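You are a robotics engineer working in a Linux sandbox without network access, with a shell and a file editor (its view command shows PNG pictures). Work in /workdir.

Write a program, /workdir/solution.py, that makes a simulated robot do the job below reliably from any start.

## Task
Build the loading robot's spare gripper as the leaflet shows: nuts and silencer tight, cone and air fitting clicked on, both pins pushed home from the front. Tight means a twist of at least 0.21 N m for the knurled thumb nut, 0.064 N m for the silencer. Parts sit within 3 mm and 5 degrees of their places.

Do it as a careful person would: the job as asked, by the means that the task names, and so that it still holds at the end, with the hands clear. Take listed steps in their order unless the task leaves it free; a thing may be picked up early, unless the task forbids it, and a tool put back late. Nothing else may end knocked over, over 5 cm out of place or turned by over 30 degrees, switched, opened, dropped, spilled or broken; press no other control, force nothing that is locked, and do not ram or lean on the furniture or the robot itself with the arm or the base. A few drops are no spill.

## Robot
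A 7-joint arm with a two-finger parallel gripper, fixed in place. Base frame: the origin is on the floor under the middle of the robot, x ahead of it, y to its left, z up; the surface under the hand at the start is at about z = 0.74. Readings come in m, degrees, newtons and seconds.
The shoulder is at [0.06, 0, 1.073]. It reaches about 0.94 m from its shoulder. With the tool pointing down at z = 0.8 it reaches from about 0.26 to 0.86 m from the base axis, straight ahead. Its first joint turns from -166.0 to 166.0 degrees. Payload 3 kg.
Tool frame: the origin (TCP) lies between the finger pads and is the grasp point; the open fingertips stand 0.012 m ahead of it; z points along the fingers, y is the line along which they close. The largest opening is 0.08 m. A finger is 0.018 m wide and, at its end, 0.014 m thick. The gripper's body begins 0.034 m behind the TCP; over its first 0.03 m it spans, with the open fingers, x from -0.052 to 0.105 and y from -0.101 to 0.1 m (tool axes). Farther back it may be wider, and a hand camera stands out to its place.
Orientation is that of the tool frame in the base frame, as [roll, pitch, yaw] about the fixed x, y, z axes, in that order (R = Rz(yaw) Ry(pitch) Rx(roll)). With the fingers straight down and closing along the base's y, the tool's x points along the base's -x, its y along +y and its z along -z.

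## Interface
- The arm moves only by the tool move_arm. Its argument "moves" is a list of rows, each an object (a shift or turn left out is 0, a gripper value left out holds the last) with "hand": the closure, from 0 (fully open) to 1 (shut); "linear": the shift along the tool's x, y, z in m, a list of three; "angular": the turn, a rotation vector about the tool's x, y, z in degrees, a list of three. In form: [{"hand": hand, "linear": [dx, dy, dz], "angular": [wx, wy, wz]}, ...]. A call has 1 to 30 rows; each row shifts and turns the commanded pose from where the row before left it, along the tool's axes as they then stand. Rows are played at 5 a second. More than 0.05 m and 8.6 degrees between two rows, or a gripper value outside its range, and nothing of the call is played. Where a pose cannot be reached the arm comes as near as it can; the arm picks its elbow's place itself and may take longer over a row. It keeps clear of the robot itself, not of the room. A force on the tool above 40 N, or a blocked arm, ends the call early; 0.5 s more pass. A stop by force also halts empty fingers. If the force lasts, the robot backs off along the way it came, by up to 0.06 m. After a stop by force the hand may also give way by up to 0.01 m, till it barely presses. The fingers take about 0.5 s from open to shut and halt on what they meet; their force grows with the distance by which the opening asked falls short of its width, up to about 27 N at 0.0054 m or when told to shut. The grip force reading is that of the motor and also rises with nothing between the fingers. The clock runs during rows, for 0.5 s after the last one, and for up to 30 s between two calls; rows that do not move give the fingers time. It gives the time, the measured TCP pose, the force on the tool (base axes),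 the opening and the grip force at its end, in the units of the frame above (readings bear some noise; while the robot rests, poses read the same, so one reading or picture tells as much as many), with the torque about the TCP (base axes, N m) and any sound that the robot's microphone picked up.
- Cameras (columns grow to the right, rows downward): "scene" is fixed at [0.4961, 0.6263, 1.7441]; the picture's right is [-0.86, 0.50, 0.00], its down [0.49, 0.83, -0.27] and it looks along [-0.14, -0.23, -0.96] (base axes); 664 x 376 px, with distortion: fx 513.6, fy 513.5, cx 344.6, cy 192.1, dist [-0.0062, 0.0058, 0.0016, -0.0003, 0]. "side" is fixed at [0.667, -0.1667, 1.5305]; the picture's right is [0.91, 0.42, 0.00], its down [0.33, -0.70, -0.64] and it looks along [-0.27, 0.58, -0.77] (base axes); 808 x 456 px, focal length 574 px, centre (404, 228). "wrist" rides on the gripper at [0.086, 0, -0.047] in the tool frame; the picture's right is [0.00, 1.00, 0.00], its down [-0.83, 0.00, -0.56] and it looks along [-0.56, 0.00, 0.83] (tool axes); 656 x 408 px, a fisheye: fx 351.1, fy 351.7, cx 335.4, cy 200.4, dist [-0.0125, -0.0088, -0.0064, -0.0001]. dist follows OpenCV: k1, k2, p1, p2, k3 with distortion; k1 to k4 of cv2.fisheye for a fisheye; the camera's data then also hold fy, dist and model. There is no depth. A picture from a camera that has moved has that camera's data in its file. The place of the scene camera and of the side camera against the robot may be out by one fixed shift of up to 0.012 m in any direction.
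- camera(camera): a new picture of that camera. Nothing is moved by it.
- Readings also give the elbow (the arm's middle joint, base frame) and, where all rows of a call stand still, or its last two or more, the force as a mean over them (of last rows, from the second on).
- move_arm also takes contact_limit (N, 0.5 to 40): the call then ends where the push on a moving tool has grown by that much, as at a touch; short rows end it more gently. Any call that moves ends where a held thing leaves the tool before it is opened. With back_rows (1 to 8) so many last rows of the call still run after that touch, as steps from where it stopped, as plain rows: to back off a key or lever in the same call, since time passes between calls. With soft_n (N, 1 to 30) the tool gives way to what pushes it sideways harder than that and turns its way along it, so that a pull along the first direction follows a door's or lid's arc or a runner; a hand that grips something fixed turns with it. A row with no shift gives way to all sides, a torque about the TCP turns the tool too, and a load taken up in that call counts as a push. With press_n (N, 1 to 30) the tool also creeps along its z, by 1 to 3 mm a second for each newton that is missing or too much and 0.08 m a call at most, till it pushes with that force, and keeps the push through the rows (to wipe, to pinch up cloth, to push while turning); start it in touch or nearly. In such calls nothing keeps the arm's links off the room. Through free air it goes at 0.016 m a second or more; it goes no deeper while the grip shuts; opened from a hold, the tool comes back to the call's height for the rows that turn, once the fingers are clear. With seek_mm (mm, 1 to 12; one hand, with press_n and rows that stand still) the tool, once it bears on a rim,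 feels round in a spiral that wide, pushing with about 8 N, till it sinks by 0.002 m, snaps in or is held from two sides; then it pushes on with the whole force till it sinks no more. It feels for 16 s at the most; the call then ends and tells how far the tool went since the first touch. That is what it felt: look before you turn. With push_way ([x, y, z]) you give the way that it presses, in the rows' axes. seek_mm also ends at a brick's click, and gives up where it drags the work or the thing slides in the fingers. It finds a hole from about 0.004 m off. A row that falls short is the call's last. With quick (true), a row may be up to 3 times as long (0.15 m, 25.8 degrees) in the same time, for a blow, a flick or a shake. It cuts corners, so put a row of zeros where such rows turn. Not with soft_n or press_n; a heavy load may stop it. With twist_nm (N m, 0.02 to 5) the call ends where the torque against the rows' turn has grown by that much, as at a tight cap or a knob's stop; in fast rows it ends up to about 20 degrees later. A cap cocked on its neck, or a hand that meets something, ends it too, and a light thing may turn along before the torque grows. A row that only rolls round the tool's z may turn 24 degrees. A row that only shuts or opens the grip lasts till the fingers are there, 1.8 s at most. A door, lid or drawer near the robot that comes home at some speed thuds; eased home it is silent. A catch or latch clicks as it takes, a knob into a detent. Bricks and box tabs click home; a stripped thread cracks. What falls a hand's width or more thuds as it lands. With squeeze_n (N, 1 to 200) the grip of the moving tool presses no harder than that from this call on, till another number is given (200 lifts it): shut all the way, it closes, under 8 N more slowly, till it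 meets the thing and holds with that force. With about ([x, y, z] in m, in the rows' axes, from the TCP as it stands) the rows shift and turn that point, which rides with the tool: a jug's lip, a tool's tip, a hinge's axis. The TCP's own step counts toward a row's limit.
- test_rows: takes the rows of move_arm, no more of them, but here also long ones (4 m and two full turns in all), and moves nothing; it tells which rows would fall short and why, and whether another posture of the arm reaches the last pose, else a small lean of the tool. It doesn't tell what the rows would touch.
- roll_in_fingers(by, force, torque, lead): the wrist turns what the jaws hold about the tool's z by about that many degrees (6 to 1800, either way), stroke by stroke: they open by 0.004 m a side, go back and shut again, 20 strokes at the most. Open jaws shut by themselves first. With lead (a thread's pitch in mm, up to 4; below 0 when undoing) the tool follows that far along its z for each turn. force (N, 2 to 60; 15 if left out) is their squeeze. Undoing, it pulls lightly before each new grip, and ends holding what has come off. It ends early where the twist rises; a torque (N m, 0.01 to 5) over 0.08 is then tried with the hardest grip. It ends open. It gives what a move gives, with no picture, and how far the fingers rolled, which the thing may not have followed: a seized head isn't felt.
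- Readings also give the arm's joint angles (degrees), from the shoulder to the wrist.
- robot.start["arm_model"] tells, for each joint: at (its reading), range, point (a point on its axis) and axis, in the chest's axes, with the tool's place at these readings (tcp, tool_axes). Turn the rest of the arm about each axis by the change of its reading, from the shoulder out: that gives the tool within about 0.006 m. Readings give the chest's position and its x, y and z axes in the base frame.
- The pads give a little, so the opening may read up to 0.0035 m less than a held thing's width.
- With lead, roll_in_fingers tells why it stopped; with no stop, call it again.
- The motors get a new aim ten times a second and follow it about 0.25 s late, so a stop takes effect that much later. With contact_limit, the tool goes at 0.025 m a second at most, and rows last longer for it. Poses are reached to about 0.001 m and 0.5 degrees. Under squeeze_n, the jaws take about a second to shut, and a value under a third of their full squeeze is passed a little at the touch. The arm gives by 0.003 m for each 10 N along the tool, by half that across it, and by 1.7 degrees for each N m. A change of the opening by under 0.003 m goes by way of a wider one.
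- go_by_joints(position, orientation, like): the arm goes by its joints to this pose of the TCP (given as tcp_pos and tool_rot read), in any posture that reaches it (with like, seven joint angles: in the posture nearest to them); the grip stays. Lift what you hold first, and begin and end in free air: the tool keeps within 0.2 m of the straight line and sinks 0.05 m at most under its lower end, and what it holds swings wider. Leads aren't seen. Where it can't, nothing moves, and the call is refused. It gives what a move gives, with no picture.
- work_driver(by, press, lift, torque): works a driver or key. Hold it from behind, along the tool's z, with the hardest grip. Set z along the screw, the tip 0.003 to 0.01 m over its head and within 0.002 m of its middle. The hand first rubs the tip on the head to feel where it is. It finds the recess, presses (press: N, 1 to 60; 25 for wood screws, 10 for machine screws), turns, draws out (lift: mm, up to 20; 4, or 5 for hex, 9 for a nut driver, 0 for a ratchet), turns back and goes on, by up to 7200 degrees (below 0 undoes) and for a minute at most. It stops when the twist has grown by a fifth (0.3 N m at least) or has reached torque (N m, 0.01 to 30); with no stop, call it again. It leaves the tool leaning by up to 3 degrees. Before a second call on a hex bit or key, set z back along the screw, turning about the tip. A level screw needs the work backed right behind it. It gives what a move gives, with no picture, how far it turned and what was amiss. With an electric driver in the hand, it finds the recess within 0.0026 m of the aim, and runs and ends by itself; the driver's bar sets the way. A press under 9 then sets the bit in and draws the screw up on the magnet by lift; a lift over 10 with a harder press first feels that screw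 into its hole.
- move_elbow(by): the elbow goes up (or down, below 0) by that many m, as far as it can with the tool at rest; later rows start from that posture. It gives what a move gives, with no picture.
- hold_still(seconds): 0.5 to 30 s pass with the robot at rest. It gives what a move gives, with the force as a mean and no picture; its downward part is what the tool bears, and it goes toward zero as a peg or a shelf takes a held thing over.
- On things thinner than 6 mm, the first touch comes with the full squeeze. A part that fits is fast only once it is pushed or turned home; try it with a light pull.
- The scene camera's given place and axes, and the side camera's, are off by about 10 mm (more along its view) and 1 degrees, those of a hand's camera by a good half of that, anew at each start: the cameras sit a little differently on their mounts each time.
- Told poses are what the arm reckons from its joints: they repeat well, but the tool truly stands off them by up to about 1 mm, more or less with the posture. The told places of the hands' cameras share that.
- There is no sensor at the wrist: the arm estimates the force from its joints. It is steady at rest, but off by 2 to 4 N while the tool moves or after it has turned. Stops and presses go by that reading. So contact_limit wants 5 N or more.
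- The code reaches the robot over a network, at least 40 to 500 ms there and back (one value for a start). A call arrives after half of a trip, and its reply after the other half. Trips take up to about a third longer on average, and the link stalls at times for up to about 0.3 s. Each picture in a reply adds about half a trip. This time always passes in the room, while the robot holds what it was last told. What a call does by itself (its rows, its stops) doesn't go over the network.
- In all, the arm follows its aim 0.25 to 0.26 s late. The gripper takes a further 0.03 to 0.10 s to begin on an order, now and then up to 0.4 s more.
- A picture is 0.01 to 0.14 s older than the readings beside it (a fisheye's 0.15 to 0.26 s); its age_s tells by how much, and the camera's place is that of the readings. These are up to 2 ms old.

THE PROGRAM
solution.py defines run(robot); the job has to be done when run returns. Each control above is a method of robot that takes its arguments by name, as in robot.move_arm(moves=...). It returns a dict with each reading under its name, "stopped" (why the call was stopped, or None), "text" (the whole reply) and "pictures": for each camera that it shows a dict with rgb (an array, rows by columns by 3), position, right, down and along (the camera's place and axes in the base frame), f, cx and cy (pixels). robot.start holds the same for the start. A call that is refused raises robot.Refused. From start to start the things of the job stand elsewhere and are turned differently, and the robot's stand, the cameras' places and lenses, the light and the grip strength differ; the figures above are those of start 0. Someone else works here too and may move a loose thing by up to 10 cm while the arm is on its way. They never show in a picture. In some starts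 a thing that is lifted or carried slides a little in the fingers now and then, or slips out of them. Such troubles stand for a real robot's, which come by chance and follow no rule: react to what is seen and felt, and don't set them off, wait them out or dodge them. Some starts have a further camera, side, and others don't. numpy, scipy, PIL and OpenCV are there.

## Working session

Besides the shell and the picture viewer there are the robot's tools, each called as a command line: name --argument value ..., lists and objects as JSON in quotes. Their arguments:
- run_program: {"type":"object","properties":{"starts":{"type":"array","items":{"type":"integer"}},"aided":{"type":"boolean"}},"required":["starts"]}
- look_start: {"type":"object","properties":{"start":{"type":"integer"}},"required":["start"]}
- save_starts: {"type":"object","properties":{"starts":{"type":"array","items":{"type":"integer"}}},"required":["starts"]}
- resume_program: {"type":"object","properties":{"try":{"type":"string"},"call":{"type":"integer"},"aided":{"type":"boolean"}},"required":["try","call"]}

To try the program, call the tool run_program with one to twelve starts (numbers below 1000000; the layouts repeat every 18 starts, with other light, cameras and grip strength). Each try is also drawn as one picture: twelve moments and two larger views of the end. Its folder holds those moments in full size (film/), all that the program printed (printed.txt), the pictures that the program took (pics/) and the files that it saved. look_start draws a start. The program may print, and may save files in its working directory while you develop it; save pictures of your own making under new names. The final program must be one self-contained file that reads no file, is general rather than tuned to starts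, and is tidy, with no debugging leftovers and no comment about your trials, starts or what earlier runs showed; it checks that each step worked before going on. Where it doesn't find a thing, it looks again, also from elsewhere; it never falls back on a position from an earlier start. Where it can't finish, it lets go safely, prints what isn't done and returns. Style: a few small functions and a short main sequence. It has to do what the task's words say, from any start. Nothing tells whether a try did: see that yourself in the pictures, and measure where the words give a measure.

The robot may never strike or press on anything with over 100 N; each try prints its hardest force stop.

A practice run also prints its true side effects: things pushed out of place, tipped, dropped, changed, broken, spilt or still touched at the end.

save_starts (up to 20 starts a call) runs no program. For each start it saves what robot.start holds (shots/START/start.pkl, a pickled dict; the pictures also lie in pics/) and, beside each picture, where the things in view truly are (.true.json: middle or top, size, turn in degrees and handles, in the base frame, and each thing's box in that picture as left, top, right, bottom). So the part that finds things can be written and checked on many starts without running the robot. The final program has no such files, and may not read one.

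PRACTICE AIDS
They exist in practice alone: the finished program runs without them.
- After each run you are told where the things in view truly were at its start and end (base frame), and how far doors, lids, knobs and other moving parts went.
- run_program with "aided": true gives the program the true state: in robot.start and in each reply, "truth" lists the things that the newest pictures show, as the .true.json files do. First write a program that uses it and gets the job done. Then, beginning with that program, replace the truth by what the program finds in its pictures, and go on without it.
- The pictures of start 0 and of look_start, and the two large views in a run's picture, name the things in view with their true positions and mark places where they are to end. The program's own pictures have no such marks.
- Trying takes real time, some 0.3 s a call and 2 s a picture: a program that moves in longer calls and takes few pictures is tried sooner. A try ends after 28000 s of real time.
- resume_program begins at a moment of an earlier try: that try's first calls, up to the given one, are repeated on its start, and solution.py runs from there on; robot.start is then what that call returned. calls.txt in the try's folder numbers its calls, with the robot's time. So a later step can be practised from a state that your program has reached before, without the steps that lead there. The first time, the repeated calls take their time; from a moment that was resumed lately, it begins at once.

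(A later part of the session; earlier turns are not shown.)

```bash
cd /workdir; ls; wc -l src/*.py dev/*.py; cat dev/build.sh
```

```text
dev
pics
runs
shots
solution.py
src
start0
  152 src/a_geom.py
   53 src/b_parts.py
   98 src/c_view.py
  110 src/d_arm.py
   98 src/e_base.py
   99 src/h_plan.py
   11 dev/cam.py
   72 dev/core0.py
   12 dev/e1.py
   40 dev/e2.py
   40 dev/e3.py
   10 dev/e4.py
  101 dev/e5.py
    9 dev/e6.py
   18 dev/lay.py
   16 dev/leaf.py
   45 dev/lib0.py
   19 dev/meas1.py
   66 dev/meas2.py
   13 dev/mont.py
   20 dev/rec.py
   18 dev/tools.py
   30 dev/tri.py
 1150 total
#!/bin/bash
# build.sh [extra dev files...]
cd /workdir; cat src/[a-y]_*.py "$@" > solution.py; python3 -c "import ast;ast.parse(open('solution.py').read())"
```

```bash
cd /workdir; cat src/a_geom.py src/b_parts.py src/c_view.py
```

```text
"""Builds the spare gripper as its leaflet shows. Lengths are in mm and angles in degrees."""
import itertools

import cv2
import numpy as np
from scipy.optimize import least_squares
from scipy.spatial import ConvexHull
from scipy.spatial.transform import Rotation

X, Y, Z = np.eye(3)


class Trouble(Exception):
    """A step that did not work."""


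# ---------------------------------------------------------------- poses

def shift(x=0.0, y=0.0, z=0.0):
    T = np.eye(4)
    T[:3, 3] = x, y, z
    return T


def turn(x=0.0, y=0.0, z=0.0):
    T = np.eye(4)
    T[:3, :3] = Rotation.from_rotvec([x, y, z], degrees=True).as_matrix()
    return T


def frame(axes, origin):
    T = shift(*origin)
    T[:3, :3] = axes
    return T


def nudge(v):
    """The pose given by three shifts and a rotation vector."""
    return shift(*v[:3]) @ turn(*v[3:6])


def gap(A, B):
    """The shifts and rotation vector that lead from A to B, in A's axes."""
    T = np.linalg.inv(A) @ B
    return np.r_[T[:3, 3], Rotation.from_matrix(T[:3, :3]).as_rotvec(degrees=True)]


def carry(T, points):
    return np.asarray(points, float) @ T[:3, :3].T + T[:3, 3]


def unit(v):
    return v / np.maximum(np.linalg.norm(v, axis=-1, keepdims=True), 1e-9)


def heading(v):
    return np.degrees(np.arctan2(v[1], v[0]))


def wrap(angle, period=360.0):
    return (angle + period / 2) % period - period / 2


inv = np.linalg.inv
norm = np.linalg.norm


# ---------------------------------------------------------------- shapes

class Solid:
    """A convex body of one colour, with points along its edges."""

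    def __init__(self, colour, corners):
        self.colour, self.corners = colour, np.asarray(corners, float)
        hull = ConvexHull(self.corners)
        self.planes = np.unique(hull.equations.round(5), axis=0)
        normal, rows = hull.equations[:, :3], []
        for f, k in itertools.product(range(len(normal)), range(3)):
            g = hull.neighbors[f, k]
            if g > f and normal[f] @ normal[g] < 0.9999:
                a, b = self.corners[np.delete(hull.simplices[f], k)]
                n = max(1, round(norm(b - a) / 2.5))
                rows += [np.r_[a + (b - a) * (i + 0.5) / n, unit(b - a), normal[f], normal[g]] for i in range(n)]
        self.edges = np.reshape(rows, (-1, 4, 3))
        self.faces = self.corners[hull.simplices]

    def skin(self, cell=3.0):
        """Points all over the surface."""
        points = []
        for a, b, c in self.faces:
            u, v = np.meshgrid(*[np.linspace(0, 1, int(norm(p - a) / cell) + 2) for p in (b, c)])
            points.append(a + np.outer(u[u + v <= 1], b - a) + np.outer(v[u + v <= 1], c - a))
        points = np.vstack(points)
        return points[np.unique((points / cell).round(), axis=0, return_index=True)[1]]

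    def distance(self, points):
        return (points @ self.planes[:, :3].T + self.planes[:, 3]).max(-1)

    def hides(self, points, eye):
        """Which of the points this body hides from the eye."""
        outside = points @ self.planes[:, :3].T + self.planes[:, 3] + 0.05
        rate = (eye - points) @ self.planes[:, :3].T
        t = -outside / np.where(abs(rate) < 1e-9, 1e-9, rate)
        return np.where(rate < 0, t, 0).max(1) < np.where(rate >= 0, t, 1).min(1)


def circle(radius, z=0.0, n=32):
    a = np.arange(n) * 2 * np.pi / n
    return np.c_[radius * np.cos(a), radius * np.sin(a), np.full(n, z)]


def lathe(colour, *profile, at=np.eye(4)):
    """A turned body from (radius, height) pairs."""
    return Solid(colour, carry(at, np.vstack([circle(r, z) for r, z in profile])))


def block(colour, xs, ys, zs):
    return Solid(colour, list(itertools.product(xs, ys, zs)))


def rim(radius, at):
    """Edge points of a circle on a flat face, such as the mouth of a hole."""
    out = circle(1.0, n=int(np.clip(radius * 3, 16, 48)))
    up = np.tile(at[:3, 2], (len(out), 1))
    return np.stack([carry(at, out * radius), np.cross(up, out @ at[:3, :3].T), up, np.zeros_like(up)], 1)


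class Shape:
    """A part, as convex bodies and the rims of its holes."""

    def __init__(self, solids, rims=()):
        self.solids = solids
        self.edges = np.concatenate([s.edges for s in solids] + list(rims))
        self.colours = np.array([s.colour for s in solids for _ in s.edges] + ['' for r in rims for _ in r])
        self.corners = np.vstack([s.corners for s in solids])
        self.skin = np.vstack([s.skin() for s in solids])
        self.middle = (self.corners.min(0) + self.corners.max(0)) / 2

    def hides(self, points, eye):
        return np.any([s.hides(points, eye) for s in self.solids], axis=0)

    def seen_from(self, eye):
        """The edge points that the eye sees: which they are, and whether each lies on the outline."""
        point, _, a, b = self.edges.transpose(1, 0, 2)
        sight = unit(eye - point)
        fa, fb = (a * sight).sum(1), (b * sight).sum(1)
        flat = self.colours == ''
        outline = ((fa > 0) != (fb > 0)) & ~flat
        crease = (fa > 0.25) & (flat | (fb > 0.25) & ((a * b).sum(1) < 0.5))
        index = np.flatnonzero(outline | crease)
        index = index[~self.hides(point[index], eye)]
        return index, outline[index]


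# ---------------------------------------------------------------- the kit
# A part's z points up as it is built in. The base's origin is under its boss, on its top face; its front is -y.

def chamfered(colour, x, y, z0, z1, cut):
    return Solid(colour, [(sx * (x - c), sy * (y - c), z) for sx in (-1, 1) for sy in (-1, 1)
                          for c, z in ((0, z0), (0, z1 - cut), (cut, z1))])


SIDES = (-1, 1)
BENCH = -32.0
PORT_X, PORT_Y, STUD_X, POCKET_X = 60.0, -54.0, 80.0, 31.0
ALONG_Y = turn(x=-90)

BASE = Shape(
    [block('grey', (-96, 96), (-72, 36), (-22, 0)), block('grey', (-113.5, 113.5), (-79.5, 48.5), (BENCH, -22)),
     lathe('grey', (18.4, 0), (18.4, 14.5), (15.5, 17.5))]
    + [lathe('grey', (7, 0), (7, 67), at=shift(s * STUD_X)) for s in SIDES]
    + [lathe('grey', (3.9, 67), (3.9, 88.8), (2.5, 90.3), at=shift(s * STUD_X)) for s in SIDES],
    [rim(r, shift(s * PORT_X, PORT_Y)) for s in SIDES for r in (4.3, 9.1, 12.0)])

SHAPES = {
    'fitting': Shape([lathe('brass', (3, 0), (3.9, 1.5), (3.9, 8.8)), lathe('brass', (7.9, 8.8), (7.9, 15.2)),
                      lathe('black', (7.4, 15.2), (7.4, 31.2)), lathe('blue', (8.5, 31.2), (8.5, 35.6))],
                     [rim(2.8, shift(z=35.6))]),
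    'silencer': Shape([lathe('brass', (3, 0), (3.9, 1.5), (3.9, 8.8)), lathe('brass', (8.5, 8.8), (8.5, 20.8)),
                       lathe('bronze', (7.4, 20.8), (6, 37), (4, 39))]),
    'collar': Shape([lathe('black', (25.3, 0), (25.3, 8))], [rim(19, shift(z=8)), rim(19, turn(x=180))]),
    'barrel': Shape([lathe('blue', (23.4, 0), (23.4, 58))], [rim(19, shift(z=58)), rim(19, turn(x=180))]),
    'piston': Shape([lathe('grey', (18.4, 0), (18.4, 14)), lathe('grey', (5.7, 14), (5.7, 110), (3.7, 112))]),
    'spring': Shape([lathe('red', (10.2, 0.8), (10.2, 31.2))]),
    'head': Shape([block('orange', (-96.2, 96.2), (-22, 22), (0, 13.7))]
                  + [block('orange', (s * 18.5, s * 43.6), (-22, 22), (13.7, 36)) for s in SIDES],
                  [rim(9.4, shift(z=13.7))] + [rim(4.7, shift(s * STUD_X, 0, 13.7)) for s in SIDES]
                  + [rim(3.6, shift(s * POCKET_X, t * 22, 25) @ turn(x=-90 * t)) for s in SIDES for t in SIDES]),
    'nut': Shape([lathe('brass', (9, 0), (9, 7.2)), lathe('brass', (14.4, 7.2), (14.4, 20.6))],
                 [rim(4.3, shift(z=20.6)), rim(4.3, turn(x=180))]),
    'bush': Shape([lathe('brass', (8.8, 0), (8.8, 12)), lathe('brass', (12.3, 12), (12.3, 37.4))],
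                  [rim(6, shift(z=37.4)), rim(6, turn(x=180))]),
    'cone': Shape([lathe('black', (12.5, 0), (12.5, 17.2), (5.2, 27.6))]),
    'jaw': Shape([block('grey', (-5.9, 5.9), (-11.5, 11.5), (0.5, 21)), chamfered('grey', 4, 15.8, 21, 85.2, 2)],
                 [rim(3.5, shift(0, t * 11.5, 10.8) @ turn(x=-90 * t)) for t in SIDES]),
    'pin': Shape([lathe('red', (7.7, 0), (7.7, 26.5)), lathe('grey', (2.9, 26.5), (2.9, 69.5), (1, 74.4))]),
    'pad': Shape([block('black', (-8.4, 8.4), (-20.4, 20.4), (0, 33.8))]),
    'stand': Shape([block('cream', (-105, 105), (-32, 32), (0, 4))]
                   + [block('cream', (x - 12, x + 12), (-18, 18), (4, 20)) for x in (-80, -20)]
                   + [lathe('cream', (10.5, 4), (10.5, 15.8), at=shift(x)) for x in (35, 85)]),
    'rack': Shape([block('cream', (-56, 56), (-40, 40), (0, 5))]
                  + [block('cream', (s * 22, s * 38), ys, (5, z)) for s in SIDES
                     for ys, z in (((-30, -18), 8), ((20, 28), 12))]),
}
FLAT_SIDED = ('head', 'jaw', 'pad')


# ---------------------------------------------------------------- pictures

def sample(image, pixels, how=cv2.INTER_LINEAR):
    flat = np.asarray(pixels, np.float32).reshape(-1, 2)
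    rows = np.vstack([flat, np.zeros((1000 - len(flat) % 1000, 2), np.float32)]).reshape(-1, 1000, 2)
    values = cv2.remap(image, rows, None, how, borderMode=cv2.BORDER_CONSTANT)
    return values.reshape((-1,) + image.shape[2:])[:len(flat)].reshape(pixels.shape[:-1] + image.shape[2:])


class View:
    """A picture of the wrist camera. Its true pose is the told one times the mount's error."""

    def __init__(self, picture, opening, mount):
        axes = Rotation.from_matrix(np.c_[picture['right'], picture['down'], picture['along']]).as_matrix()
        self.told = frame(axes, np.array(picture['position']) * 1000)
        self.pose = self.told @ mount
        self.focal = np.array([picture['f'], picture['fy']])
        self.centre = np.array([picture['cx'], picture['cy']])
        self.bend = np.r_[picture['dist'][::-1], 1]
        self.rgb = cv2.GaussianBlur(picture['rgb'].astype(np.float32), (0, 0), 0.6)
        grey = self.rgb.mean(2, keepdims=True)
        self.tone = grey + 2 * (self.rgb - grey)
        self.free = self.beside_fingers(opening, CAMERA @ mount)

    def beside_fingers(self, opening, camera):
        """A mask of the pixels that show the room."""
        free = np.zeros(self.rgb.shape[:2], np.uint8)
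        free[3:-3, 3:-3] = 1
        rows, columns = np.indices(free.shape)
        free[np.hypot(columns - self.centre[0], rows - self.centre[1]) > 0.96 * self.focal[0]] = 0
        for finger in finger_corners(opening, 1.0):
            cv2.fillConvexPoly(free, cv2.convexHull(self.pixels(carry(inv(camera), finger)).astype(np.int32)), 0)
        return free

    def pixels(self, points):
        """Where points given in the camera's frame show."""
        r = np.hypot(points[..., 0], points[..., 1])
        angle = np.minimum(np.arctan2(r, points[..., 2]), 1.35)
        bent = angle * np.polyval(self.bend, angle * angle) / np.maximum(r, 1e-9)
        return self.centre + self.focal * points[..., :2] * bent[..., None]

    def project(self, points):
        return self.pixels(carry(inv(self.pose), points))

    def shows(self, pixels):
        return sample(self.free, pixels, cv2.INTER_NEAREST) > 0

    def outline(self, shape, T):
        """Edge points of a shape posed at T in the camera's frame: index, on the outline, pixel, outward normal."""
        index, outer = shape.seen_from(inv(T)[:3, 3])
        point, tangent, a, b = shape.edges[index].transpose(1, 0, 2)
        at = self.pixels(carry(T, point))
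        along = unit(self.pixels(carry(T, point + 0.1 * tangent)) - at)
        normal = np.c_[-along[:, 1], along[:, 0]]
        outward = self.pixels(carry(T, point + 0.1 * (a + b))) - at
        return index, outer, at, normal * np.where((normal * outward).sum(1) < 0, -1, 1)[:, None]

    def edges_near(self, shape, T, reach):
        """The picture's edges within reach of a shape's: index, pixel, normal and weight of each."""
        index, _, at, normal = self.outline(shape, T)
        steps = np.arange(-reach - 1, reach + 1.01, 0.5)
        line = at[:, None] + steps[:, None] * normal[:, None]
        keep = self.shows(line).all(1)
        index, at, normal = index[keep], at[keep], normal[keep]
        profile = sample(self.tone, line[keep], cv2.INTER_CUBIC)
        slope = norm(profile[:, 2:] - profile[:, :-2], axis=2)
        before, here, after, steps = slope[:, :-2], slope[:, 1:-1], slope[:, 2:], steps[2:-2]
        peak = (here >= before) & (here > after)
        best = np.arange(len(at)), (np.sqrt(here) * peak * np.exp(-0.85 * (steps / reach) ** 2)).argmax(1)
        bulge = np.minimum(before[best] - 2 * here[best] + after[best], -1e-6)
        offset = steps[best[1]] + np.clip(0.25 * (before[best] - after[best]) / bulge, -0.5, 0.5)
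        return index, at + offset[:, None] * normal, normal, np.clip((here[best] - 4) / 20, 0, 1) * peak[best]


def fit(place, spread, reaches=(5, 3, 2, 1.5, 1.5)):
    """Lays shapes on the pictures' edges. place(x) lists (view, shape, pose in the camera's frame).

    x starts at zero and is expected within spread. Returns x and the share of edge points that agree.
    """
    x, prior = np.zeros(len(spread)), 1 / np.square(spread)
    for reach in reaches:
        found = [view.edges_near(shape, T, reach) for view, shape, T in place(x)]
        clear = np.concatenate([edge[3] for edge in found])

        def misses(x):
            return np.concatenate([((view.pixels(carry(T, shape.edges[i, 0])) - at) * normal).sum(1)
                                   for (view, shape, T), (i, at, normal, _) in zip(place(x), found)])

        miss = misses(x)
        J = np.array([(misses(x + 0.01 * e) - miss) / 0.01 for e in np.eye(len(x))]).T
        step = np.zeros(len(x))
        for _ in range(6):
            weight = clear / (1 + ((miss + J @ step) / (0.3 * reach)) ** 2)
            step = -np.linalg.solve(J.T * weight @ J + np.diag(prior), J.T @ (weight * miss) + prior * x)
        x = x + step
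    return x, np.sum((abs(miss + J @ step) < 0.9) & (clear > 0.15)) / max(len(miss), 12)
```

```bash
cd /workdir; cat src/d_arm.py src/e_base.py src/h_plan.py
```

```text
# ---------------------------------------------------------------- the arm

DOWN = turn(y=180)
CAMERA = shift(85.85, 0, -47.35) @ turn(y=-34.2) @ turn(z=90)
SHOULDER = np.array([60.0, 0.0, 1073.0])
FULL_OPENING = 80.0


def finger_corners(opening, margin=0.0):
    """The corners of the convex pieces of both fingers, in the tool's frame."""
    sections = ((12, 9, 0, 11), (-12, 9, 0, 15), (-36, 11, 2, 27))
    return [np.array([(sx * (x + margin), side * (opening / 2 + y), z + margin) for z, x, inner, outer in piece
                      for sx in SIDES for y in (inner - margin, outer + margin)])
            for side in SIDES for piece in (sections[:2], sections[1:])]


def hand_at(point, yaw, tilt=0.0):
    """The tool at a point, fingers down, its camera facing yaw; tilt swings the fingers that way."""
    return shift(*point) @ turn(z=yaw) @ turn(y=-tilt) @ DOWN


def looking_at(point, distance, yaw, tilt=0.0):
    T = hand_at(point, yaw, tilt)
    return shift(*(point - carry(T @ CAMERA, [0, 0, distance]))) @ T


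def raised(T, z):
    return shift(z=max(z - T[2, 3], 0)) @ T


def wrist_roll(T):
    """How far the hand is turned from the middle of the last joint's range."""
    _, _, z, w = Rotation.from_matrix((T @ DOWN)[:3, :3]).as_quat()
    return wrap(np.degrees(2 * np.arctan2(z, w)) - heading(T[:3, 3] - SHOULDER) - 45)


def between(A, B, step, swing):
    """Poses on the straight way from A to B, turning the way round that the wrist allows."""
    ends = []
    for T in (A, B):
        yaw = wrist_roll(T) + heading(T[:3, 3] - SHOULDER) + 45
        ends.append(np.r_[T[:3, 3], yaw, gap(turn(z=yaw), T @ DOWN)[3:]])
    way = ends[1] - ends[0]
    n = max(1, int(np.ceil(max(norm(way[:3]) / step, norm(way[3:]) / swing))))
    return [shift(*v[:3]) @ turn(z=v[3]) @ turn(*v[4:]) @ DOWN for v in ends[0] + np.outer(np.arange(1, n + 1) / n, way)]


def rows_through(start, targets, step=48.0, swing=8.2):
    poses = [start]
    for target in targets:
        poses += between(poses[-1], target, step, swing)
    gaps = [gap(A, B) for A, B in zip(poses, poses[1:])]
    return [{'linear': (g[:3] / 1000).tolist(), 'angular': g[3:].tolist()} for g in gaps]


class Arm:
    """Moves the tool by absolute poses and keeps the latest readings."""

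    def __init__(self, robot):
        self.robot, self.mount = robot, np.eye(4)
        self.read(robot.start)
        self.aim = self.pose

    def read(self, reply):
        self.reply = reply
        self.pose = frame(Rotation.from_euler('xyz', reply['tool_rot'], degrees=True).as_matrix(),
                          np.array(reply['tcp_pos']) * 1000)
        self.opening = reply['gripper_width'] * 1000
        self.force = np.array(reply.get('mean force', reply['wrist_force']))
        return reply

    def move(self, *targets, step=48.0, rest=0, **options):
        """Goes through the targets; False if something ended the move early."""
        rows = rows_through(self.aim, targets, step) + [{}] * rest
        self.aim = targets[-1] if targets else self.aim
        for first in range(0, len(rows), 30):
            stopped = self.read(self.robot.move_arm(moves=rows[first:first + 30], **options))['stopped']
            if stopped:
                break
        short = abs(gap(self.pose, self.aim)).max() > 4
        if stopped or short or 'press_n' in options:
            self.aim = self.pose
        return not (stopped or short)

    def settle(self, target):
        """Takes out what the last move left of the way to the target."""
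        for _ in range(3):
            off = target[:3, 3] - self.pose[:3, 3]
            if abs(off).max() < 0.65 and abs(gap(self.pose, target)[3:]).max() < 0.45:
                break
            self.aim = self.pose
            self.move(target, rest=1)

    def travel(self, target, height, rest=1):
        """Up to the height, across and down to the target."""
        way = [raised(self.aim, height), raised(target, height), target]
        return self.move(*[T for T, last in zip(way, [self.aim] + way) if not np.allclose(T, last)], rest=rest)

    def reaches(self, start, *targets):
        rows = rows_through(self.aim, (start,) + targets, 400.0, 45.0)
        return 'would fall short' not in self.robot.test_rows(moves=rows[:30])

    def grip(self, opening, squeeze=None):
        options = {} if squeeze is None else {'squeeze_n': squeeze}
        self.read(self.robot.move_arm(moves=[{'hand': float(np.clip(1 - opening / FULL_OPENING, 0, 1))}], **options))

    def look(self):
        return View(self.robot.camera(camera='wrist')['pictures']['wrist'], self.opening, self.mount)


# ---------------------------------------------------------------- finding the base and the camera's mount

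BENCH_GUESS = 740.0


def grid(T, xs, ys, cell):
    """The points of a rectangle in T's xy plane, as rows by columns."""
    x, y = np.meshgrid(np.arange(*xs, cell), np.arange(*ys, cell))
    return carry(T, np.dstack([x, y, 0 * x]))


def ports_in(view):
    """The middles of the blue and the yellow ring round the base's two ports, or None."""
    points = grid(shift(*view.pose[:2, 3], BENCH_GUESS - BENCH), (-350, 350), (-350, 350), 1.0)
    pixels = view.project(points)
    rgb = sample(view.rgb, pixels) + 20
    blueness = (rgb[..., 2] - rgb[..., :2].mean(2)) / rgb.mean(2) * view.shows(pixels)
    r = np.hypot(*np.mgrid[-18:19, -18:19])
    bands = [(abs(r - middle) < 1.5).astype(np.float32) for middle in (10.5, 6.5, 15)]
    ring, inside, outside = [cv2.filter2D(blueness.astype(np.float32), -1, band / band.sum()) for band in bands]
    peaks = []
    for score in (ring - np.maximum(inside, outside), np.minimum(inside, outside) - ring):
        top = (score == cv2.dilate(score, np.ones((15, 15)))) & (score > 0.09)
        peaks.append(list(zip(score[top], outside[top], points[top])))
    pairs = [(a * b, p, q) for (a, by_p, p), (b, by_q, q) in itertools.product(*peaks)
             if abs(norm(p - q) - 2 * PORT_X) < 15 and abs(by_p - by_q) < 0.2 and abs(by_p + by_q) < 0.6]
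    return np.array(max(pairs, key=lambda pair: pair[0])[1:]) if pairs else None


def base_at(ports):
    return shift(*ports.mean(0)) @ turn(z=heading(ports[1] - ports[0])) @ shift(y=-PORT_Y)


def search_base(arm):
    """Sweeps over the bench, beginning where the scene camera looks, till the ports show."""
    scene = arm.robot.start['pictures']['scene']
    eye, along = np.array(scene['position']) * 1000, np.array(scene['along'])
    first = heading(eye + along * (BENCH_GUESS - eye[2]) / along[2] - SHOULDER)
    for radius, offset in itertools.product((470, 380, 580), (0, -30, 30, -60, 60, -90, 90)):
        azimuth = float(np.clip(first + offset, -130, 130))
        arm.travel(hand_at(carry(shift(SHOULDER[0]) @ turn(z=azimuth), [radius, 0, 1050]), azimuth, -15), 1050)
        ports = ports_in(arm.look())
        if ports is not None and (ports.mean(0) - SHOULDER) @ base_at(ports)[:3, 1] > 0:
            return base_at(ports)
    raise Trouble('the base is not to be seen')


def calibrate(views, base):
    """The base's pose and the camera's error on its mount, from pictures of the base."""
    seen = [(view, ports_in(view)) for view in views]
    seen = [(view, view.project(ports)) for view, ports in seen
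            if ports is not None and norm(base_at(ports)[:3, 3] - base[:3, 3]) < 30]
    if len(seen) < 4:
        raise Trouble('the base shows in too few pictures')
    spread = np.r_[10, 10, 10, 0.15, 0.15, 3, 8, 8, 12, 1, 1, 1]
    ports = [(s * PORT_X, PORT_Y, 0) for s in SIDES]

    def place(x):
        return [(view, BASE, inv(view.told @ nudge(x[6:])) @ base @ nudge(x[:6])) for view, _ in seen]

    def misses(x):
        return np.r_[np.ravel([view.pixels(carry(T, ports)) - at for (view, _, T), (_, at) in zip(place(x), seen)]),
                     x / spread]

    rough = least_squares(misses, np.zeros(12), loss='soft_l1').x
    fine, share = fit(lambda x: place(rough + x), spread * [1, 1, 1, 0.2, 0.2, 1, 1, 1, 1, 1, 1, 1], (3, 2, 1.5, 1.5))
    if share < 0.4:
        raise Trouble('the base does not look as it should')
    return base @ nudge((rough + fine)[:6]), nudge((rough + fine)[6:])


def circle_base(arm, base):
    """Pictures of the base from several sides and distances."""
    middle, facing = carry(base, [0, -35, 0]), heading(base[:3, 3] - SHOULDER)
    views = []
    for distance, yaw, tilt in ((225, -80, -10), (235, -30, 15), (200, 0, -28), (235, 40, 12), (225, 100, -10)):
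        arm.travel(looking_at(middle, distance, facing + yaw, tilt), base[2, 3] + 125)
        views.append(arm.look())
    return views


def overlook(base, x, y, tilt):
    """A pose for a picture of the bench from over a point in the base's frame, or as near to it as is in reach."""
    out = carry(base, [x, y, 0]) - SHOULDER
    radius, azimuth = np.clip(np.hypot(*out[:2]), 240, 560), heading(out)
    spot = carry(shift(SHOULDER[0]) @ turn(z=azimuth), [radius, 0, base[2, 3] + 275])
    return looking_at(spot, 0, azimuth, tilt)


def sweep(arm, base):
    spots = [(x, 30, -12) for x in (-400, -200, 0, 200, 400)] + [(x, -170, -22) for x in (340, 110, -110, -340)]
    views = []
    for spot in spots:
        arm.travel(overlook(base, *spot), base[2, 3] + 200)
        views.append(arm.look())
    return views


# ---------------------------------------------------------------- choosing a grip

FINGER = Solid('', [(sx * x, y, z) for sx in SIDES for z, x, ys in ((12, 9.5, (0, 13)), (-36, 11, (0, 27)))
                    for y in ys])
BODY = [Solid('', [(sx * x, sy * y, z) for sx in SIDES for sy in SIDES
                   for z, x, y in ((-35, 21, 101), (-55, 30, 103), (-105, 33, 103))]),
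        block('', (64, 106), (-22, 22), (-105, -30)),
        lathe('', (50, -95), (62, -150), (62, -280))]

# Where the pads may close on a part (in its frame) and how wide it is there along its x and y.
GRIPS = {
    'fitting': ([(0, 0, 25)], 17, 17),
    'silencer': ([(0, 0, 23)], 17, 17),
    'collar': ([(0, 0, 13)], 50.6, 50.6),
    'barrel': ([(0, 0, 46)], 46.8, 46.8),
    'piston': ([(0, 0, 99)], 11.4, 11.4),
    'spring': ([(0, 0, 30)], 20.4, 20.4),
    'head': ([(s * POCKET_X, 0, 33) for s in SIDES], None, 44),
    'nut': ([(0, 0, 20)], 28.8, 28.8),
    'bush': ([(0, 0, 34)], 24.6, 24.6),
    'cone': ([(0, 0, 14)], 25, 25),
    'jaw': ([(0, 0, 76)], 8, 31.6),
    'pin': ([(0, 0, 12)], 15.4, 15.4),
    'pad': ([(0, 0, 27)], 16.8, 40.8),
}
SLACK = 12.0


def lean(T):
    """How far the fingers point away from straight down."""
    return np.degrees(np.arccos(np.clip(-T[2, 2], -1, 1)))


def hand_corners(opening):
    fingers = [FINGER.corners * [1, s, 1] + [0, s * opening / 2, 0] for s in SIDES]
    return np.vstack(fingers), np.vstack([solid.corners for solid in BODY])


def crowding(T, opening, obstacles, floor):
    """A cost that grows as the hand at T comes near to things; infinite where it would touch them."""
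    points = carry(inv(T), obstacles)
    points = points[(points[:, 2] < 20) & (abs(points[:, :2]) < 135).all(1)]
    finger = np.c_[points[:, 0], abs(points[:, 1]) - opening / 2, points[:, 2]]
    finger = finger[(finger[:, 2] < 12.2) & (abs(finger[:, :2]) < 45).all(1)]
    by_fingers = FINGER.distance(finger).min(initial=30)
    by_body = min(solid.distance(points[points[:, 2] < -15]).min(initial=40) for solid in BODY)
    by_body = min(by_body, carry(T, hand_corners(opening)[1])[:, 2].min() - floor)
    if by_fingers < 1 or by_body < 2:
        return np.inf
    return 6 * np.exp(-by_fingers / 3) + 10 * np.exp(-by_body / 7)


def strain(T):
    """A cost for poses near the ends of the arm's range."""
    wrist = carry(T, [0, 0, -210]) - SHOULDER
    if abs(wrist_roll(T)) > 152 or lean(T) > 80:
        return np.inf
    return (lean(T) / 35) ** 2 + ((wrist_roll(T) + 35) / 170) ** 2 + max(norm(wrist) - 720, 0) / 25


def near(points, T, radius=260):
    return points[norm(points[:, :2] - T[:2, 3], axis=1) < radius]


def grips(thing, floor):
    """The hand's poses that can close on a thing, each with the thing's width there."""
    spots, width_x, width_y = GRIPS[thing.kind]
    for spot, yaw, tilt in itertools.product(spots, range(0, 360, 90 if thing.kind in FLAT_SIDED else 15),
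                                             range(-120, 121, 10)):
        T = thing.pose @ hand_at(spot, yaw, tilt)
        width = width_x if yaw % 180 == 90 else width_y
        if width and lean(T) < 62 and abs(T[2, 1]) < 0.2:
            lift = max(floor + 0.8 - carry(T, hand_corners(width)[0])[:, 2].min(), 0)
            yield shift(z=lift) @ T, width, lift


def seats_like(kind, seat):
    """The poses that a part may end in: it fits the same when turned about its axis."""
    return [seat @ turn(z=angle) for angle in range(0, 360, 180 if kind in FLAT_SIDED else 15)]


def drawn_back(kind, seat, by):
    """A part's pose so far back along the way that it goes in."""
    return seat @ shift(z=-by if kind == 'pin' else by)


def placings(kind, held, width, seat, depth, obstacles, floor):
    """(cost, pose of the part) for each way to put in a part that sits at held in the hand, best first."""
    found = []
    for end in seats_like(kind, seat):
        cost = strain(end @ inv(held))
        for by in (0, depth / 2, depth + 10):
            if np.isfinite(cost):
                cost += crowding(drawn_back(kind, end, by) @ inv(held), width + 6, obstacles, floor) / 2
        if np.isfinite(cost):
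            found.append((cost, end))
    return sorted(found, key=lambda option: option[0])
```

```bash
cd /workdir; cat dev/rec.py dev/tools.py dev/e5.py dev/e6.py dev/mont.py
```

```text
import pickle as _pk, time as _tm
class Rec:
    """dev wrapper: logs calls and stores wrist pictures"""
    def __init__(s, r): s.r = r; s.start = r.start; s.Refused = r.Refused; s.n = 0; s.k = 0; s.last = r.start; s.truth = r.start.get('truth'); s.log = open('log.txt', 'w')
    def __getattr__(s, name):
        def f(**kw):
            o = getattr(s.r, name)(**kw); s.k += 1
            if o.get('truth'): s.truth = o['truth']
            if 'tcp_pos' in o: s.last = o
            if name == 'camera':
                _pk.dump({'pic': o['pictures'][kw['camera']], 'o': {k: v for k, v in s.last.items() if k != 'pictures'}, 'truth': o.get('truth'), 'call': s.k}, open('v%03d.pkl' % s.n, 'wb')); 
                s.log.write(f'#{s.k} picture v{s.n:03d}\n'); s.n += 1
            else:
                lines = [l for l in o['text'].split('\n') if not l.startswith(('chest', 'elbow', 'joints allow'))]
                s.log.write(f"#{s.k} {name} n={len(kw.get('moves', []))} { {k: v for k, v in kw.items() if k != 'moves'} } " + ' | '.join(lines) + '\n')
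            s.log.flush()
            return o
        return f
import glob,pickle,sys,time,json,os
sys.path.insert(0,'/workdir/dev')
for _f in sorted(glob.glob('/workdir/src/[a-z]_*.py')): exec(compile(open(_f).read(),_f,'exec'))
from mont import mont
np.set_printoptions(suppress=True,precision=2,linewidth=170)
def raw(run,k): return pickle.load(open(f'/workdir/runs/{run}/v{k:03d}.pkl','rb'))
def view(run,k,mount=np.eye(4)):
    d=raw(run,k); return View(d['pic'],d['o']['gripper_width']*1000,mount)
def bgr(v): return np.clip(v.rgb[...,::-1],0,255).astype('uint8').copy()
def overlay(v,items,scale=2,box=None):
    im=cv2.resize(bgr(v),None,fx=scale,fy=scale,interpolation=cv2.INTER_CUBIC); U=[]
    for s,T in items:
        idx,o,u,n=v.outline(s,inv(v.pose)@T); U.append(u)
        for p,oo in zip(u,o): cv2.circle(im,tuple(int(a) for a in (p+.5)*scale*16-8),12,(0,255,255) if oo else (255,0,255),-1,cv2.LINE_AA,4)
    if box:
        c=(U[0].min(0)+U[0].max(0))/2*scale; c=np.clip(c,box//2,np.array(im.shape[1::-1])-box//2).astype(int)
        im=im[c[1]-box//2:c[1]+box//2,c[0]-box//2:c[0]+box//2]
    return im

class Thing:
    def __init__(s, kind, pose): s.kind, s.pose, s.built = kind, pose, False
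    @property
    def shape(s): return SHAPES[s.kind]
KIND = {'seal collar': 'collar', 'cylinder barrel': 'barrel', 'piston': 'piston', 'return spring': 'spring', 'gripper head': 'head', 'rod bush': 'bush',
        'gripper jaw': 'jaw', 'lock pin': 'pin', 'jaw pad': 'pad', 'drive cone': 'cone', 'knurled thumb nut': 'nut', 'air fitting': 'fitting'}
def from_truth(t):
    k = KIND[t['name']]; T = shift(*np.array(t['centre']) * 1000) @ turn(z=t['yaw'])
    if k == 'pin': T = T @ turn(x=-90 - t['tilt'] * 0.4) @ turn(z=90)
    return Thing(k, T @ shift(*-SHAPES[k].middle))
STEPS = [('fitting', shift(-60, -54, -8.8), 9), ('silencer', shift(60, -54, -8.8), 9), ('collar', shift(), 18), ('barrel', shift(z=8), 10), ('piston', shift(z=17.5), 49),
         ('spring', shift(z=66), 64), ('head', shift(z=67), 63), ('nut', shift(-80, 0, 80.7), 10), ('nut', shift(80, 0, 80.7), 10), ('bush', shift(z=68.7), 61), ('cone', shift(z=115), 15),
         ('jaw', shift(-31, 0, 81), 22), ('jaw', shift(31, 0, 81), 22), ('pin', shift(-31, -48.5, 92) @ turn(x=-90) @ turn(z=90), 48), ('pin', shift(31, -48.5, 92) @ turn(x=-90) @ turn(z=90), 48),
         ('pad', shift(-31, 0, 136), 30), ('pad', shift(31, 0, 136), 30)]
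def f(T): return gap(np.eye(4), T).round(1)
class Job:
    def obstacles(s, but): return np.vstack([carry(s.base, BASE.skin)] + [carry(t.pose, t.shape.skin) for t in s.things if t is not but])
def refine(thing, views):
    up = thing.kind in FLAT_SIDED or thing.kind == 'pin'
    c = carry(thing.pose, thing.shape.middle); P = thing.pose
    mk = lambda x: shift(*c) @ nudge(x) @ shift(*-c) @ P
    x, share = fit(lambda x: [(v, thing.shape, inv(v.pose) @ mk(x)) for v in views], [4, 4, .1 if thing.kind != 'pin' else .5, .02, .02, 4 if up else .01], (6, 4, 3, 2, 1.5, 1.5))
    thing.pose = mk(x); print('  refine', x.round(2), round(share, 2))
def in_hand(arm, thing, held):
    v = arm.look(); C = inv(CAMERA @ arm.mount)
    x, share = fit(lambda x: [(v, thing.shape, C @ nudge(x) @ held)], [1.5, 1, 1.5, 1, 2, 1], (6, 4, 3, 2, 1.5, 1.5))
    print('  in hand', x.round(2), round(share, 2)); return nudge(x) @ held
def say(robot, tag):
    r = robot.last
    print('  ', tag, '#%d' % robot.k, 't', r['t'], 'w', r['gripper_width'], 'F', r['wrist_force'], 'M', r['wrist_torque'], [l for l in r['text'].split('\n') if not l.startswith(('t:', 'tcp', 'tool', 'wrist', 'grip', 'joint', 'elbow', 'chest', 'mean'))])
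def truth_of(robot, job, thing):
    if not robot.truth: return
    c = carry(thing.pose, thing.shape.middle)
    L = [t for t in robot.truth if KIND.get(t['name']) == thing.kind]
    if L:
        t = min(L, key=lambda t: norm(np.array(t['centre']) * 1000 - c))
        print('   truth', carry(inv(job.base), np.array(t['centre']) * 1000).round(1), 'foot/top', (np.array(t['foot_top_z']) * 1000 - job.base[2, 3]).round(1), 'tilt', t['tilt'], 'yaw', round(wrap(t['yaw'] - heading(job.base[:3, 0]))), 'mine', carry(inv(job.base), c).round(1))
def step(robot, arm, job, kind, seat, depth):
    base = job.base; floor = base[2, 3] + BENCH; seat = base @ seat
    thing = [t for t in job.things if t.kind == kind and not t.built][0]
    obs = job.obstacles(thing); top = obs[:, 2].max(); print(kind, '#%d' % robot.k)
    def plan():
        o1, o2 = near(obs, thing.pose), near(obs, seat)
        G = sorted([(strain(T) + crowding(T, w + SLACK, o1, floor) + lift / 4, T, w) for T, w, lift in grips(thing, floor)], key=lambda g: g[0])
        best = []
        for c, T, w in G[:30]:
            if not np.isfinite(c) or best and c > min(b[0] for b in best): break
            P = placings(kind, inv(T) @ thing.pose, w, seat, depth, o2, floor)
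            if P: best.append((c + P[0][0], T, w, P[0][1]))
        return min(best, key=lambda b: b[0])
    c, T, w, end = plan(); G = inv(thing.pose) @ T
    print('  plan', round(c, 2), 'lean', lean(T).round(), 'roll', wrist_roll(T).round(), 'w', w, 'place lean', lean(end @ G).round(), 'roll', wrist_roll(end @ G).round())
    arm.grip(80)
    arm.travel(T @ shift(z=-max(55, thing.shape.middle[2] * 2 - GRIPS[kind][0][0][2] + 30)), top + 30)
    refine(thing, [arm.look()]); truth_of(robot, job, thing)
    T = thing.pose @ G
    arm.grip(w + SLACK)
    arm.move(T @ shift(z=-25)); arm.move(T, step=5, rest=1, contact_limit=8); arm.settle(T)
    arm.grip(0, 200); arm.move(rest=2); say(robot, 'gripped')
    held = inv(arm.pose) @ thing.pose
    held = shift(y=-carry(held, GRIPS[kind][0][0])[1]) @ held
    hang = T[2, 3] - carry(thing.pose, thing.shape.corners)[:, 2].min()
    arm.move(shift(z=20) @ arm.aim, step=10)
    arm.travel(drawn_back(kind, end, depth + 15) @ inv(held), top + max(hang, 12) + 15)
    held = in_hand(arm, thing, held); thing.pose = arm.pose @ held; truth_of(robot, job, thing)
    goal = lambda by: drawn_back(kind, end, by) @ inv(held)
    left = lambda: gap(end, arm.pose @ held)[:3].round(1)
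    arm.move(goal(depth + 3), rest=1); arm.settle(goal(depth + 3)); print('  over', left())
    arm.move(goal(-3), step=2, rest=1, contact_limit=6); print('  left', left()); say(robot, 'in')
    way = (inv(arm.aim) @ end)[:3, 2] * (1 if kind == 'pin' else -1)
    if kind not in ('spring',):
        arm.move(rest=10, press_n=6 if kind in ('nut', 'silencer') else 15, push_way=way.round(4).tolist()); print('  pressed', left()); say(robot, 'press')
    if abs(left()[2]) > (3 if kind not in ('nut', 'silencer') else 10.5):
        arm.move(rest=5, press_n=12, push_way=way.round(4).tolist(), seek_mm=3); print('  sought', left()); say(robot, 'seek')
    thing.pose = arm.pose @ held
    if kind in ('nut', 'silencer'):
        arm.look(); truth_of(robot, job, thing)
        for i in range(12):
            arm.read(robot.roll_in_fingers(by=360, force=12, torque=0.09 if kind == 'silencer' else 0.28, lead=1.25)); arm.aim = arm.pose
            print('  rolled', left(), 'roll', wrist_roll(arm.pose).round()); say(robot, 'roll')
            if 'twist' in arm.reply['text'] or 'tight' in arm.reply['text'] or arm.reply['stopped']: break
        thing.pose = end
    arm.grip(w + 6); say(robot, 'open')
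    arm.move(shift(z=30) @ arm.aim, step=8); thing.built = True
    arm.move(raised(arm.aim, job.obstacles(None)[:, 2].max() + 25), rest=1); arm.grip(80)
    arm.look(); truth_of(robot, job, thing)
    if kind == 'spring': thing.pose = base @ shift(z=31.5)
def run(robot):
    robot = Rec(robot); arm = Arm(robot); job = Job(); T0 = robot.truth
    base = search_base(arm); views = circle_base(arm, base) + sweep(arm, base)
    job.base, arm.mount = calibrate(views, base); print(f(job.base), f(arm.mount))
    _pk.dump((job.base, arm.mount, robot.n), open('cal.pkl', 'wb'))
    job.things = [from_truth(t) for t in T0] + [Thing('silencer', job.base @ shift(350, 75, -25)), Thing('stand', job.base @ shift(265, 75, BENCH)), Thing('rack', job.base @ shift(220, -128, BENCH))]
    for s in STEPS:
        try: step(robot, arm, job, *s)
        except Exception as e:
            import traceback; traceback.print_exc(); break
    for c in ('side', 'scene'): robot.camera(camera=c)
    if 1:
        p = robot.start['pictures']['side']; c = np.array(p['position']) * 1000 + np.array(p['along']) * 450
_run = run
def run(robot):
    if abs(robot.start['tcp_pos'][0] - 0.3465) > 1e-3: return _run(robot)
    robot = Rec(robot); arm = Arm(robot)
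    p = robot.start['pictures']['side']; c = np.array(p['position']) * 1000 + np.array(p['along']) * 480
    r, d, a = np.array(p['right']), np.array(p['down']), np.array(p['along'])
    for x in (r, a, -r):
        T = frame(Rotation.from_matrix(np.c_[x, np.cross(d, x), d]).as_matrix(), c + d * 90)
        print(arm.move(T, rest=2)); robot.camera(camera='side')
import sys, cv2, numpy as np
def mont(files, out, cols=2, w=None, scale=None):
    ims=[cv2.imread(f) if isinstance(f,str) else f for f in files]
    if w: ims=[cv2.resize(i,(w,int(i.shape[0]*w/i.shape[1])),interpolation=cv2.INTER_AREA if w<i.shape[1] else cv2.INTER_CUBIC) for i in ims]
    if scale: ims=[cv2.resize(i,None,fx=scale,fy=scale,interpolation=cv2.INTER_CUBIC) for i in ims]
    H=max(i.shape[0] for i in ims); W=max(i.shape[1] for i in ims)
    rows=(len(ims)+cols-1)//cols
    o=np.zeros((rows*H,cols*W,3),np.uint8)
    for k,i in enumerate(ims):
        o[k//cols*H:k//cols*H+i.shape[0],k%cols*W:k%cols*W+i.shape[1]]=i
    cv2.imwrite(out,o)
if __name__=='__main__':
    mont(sys.argv[3:],sys.argv[1],int(sys.argv[2]))
```

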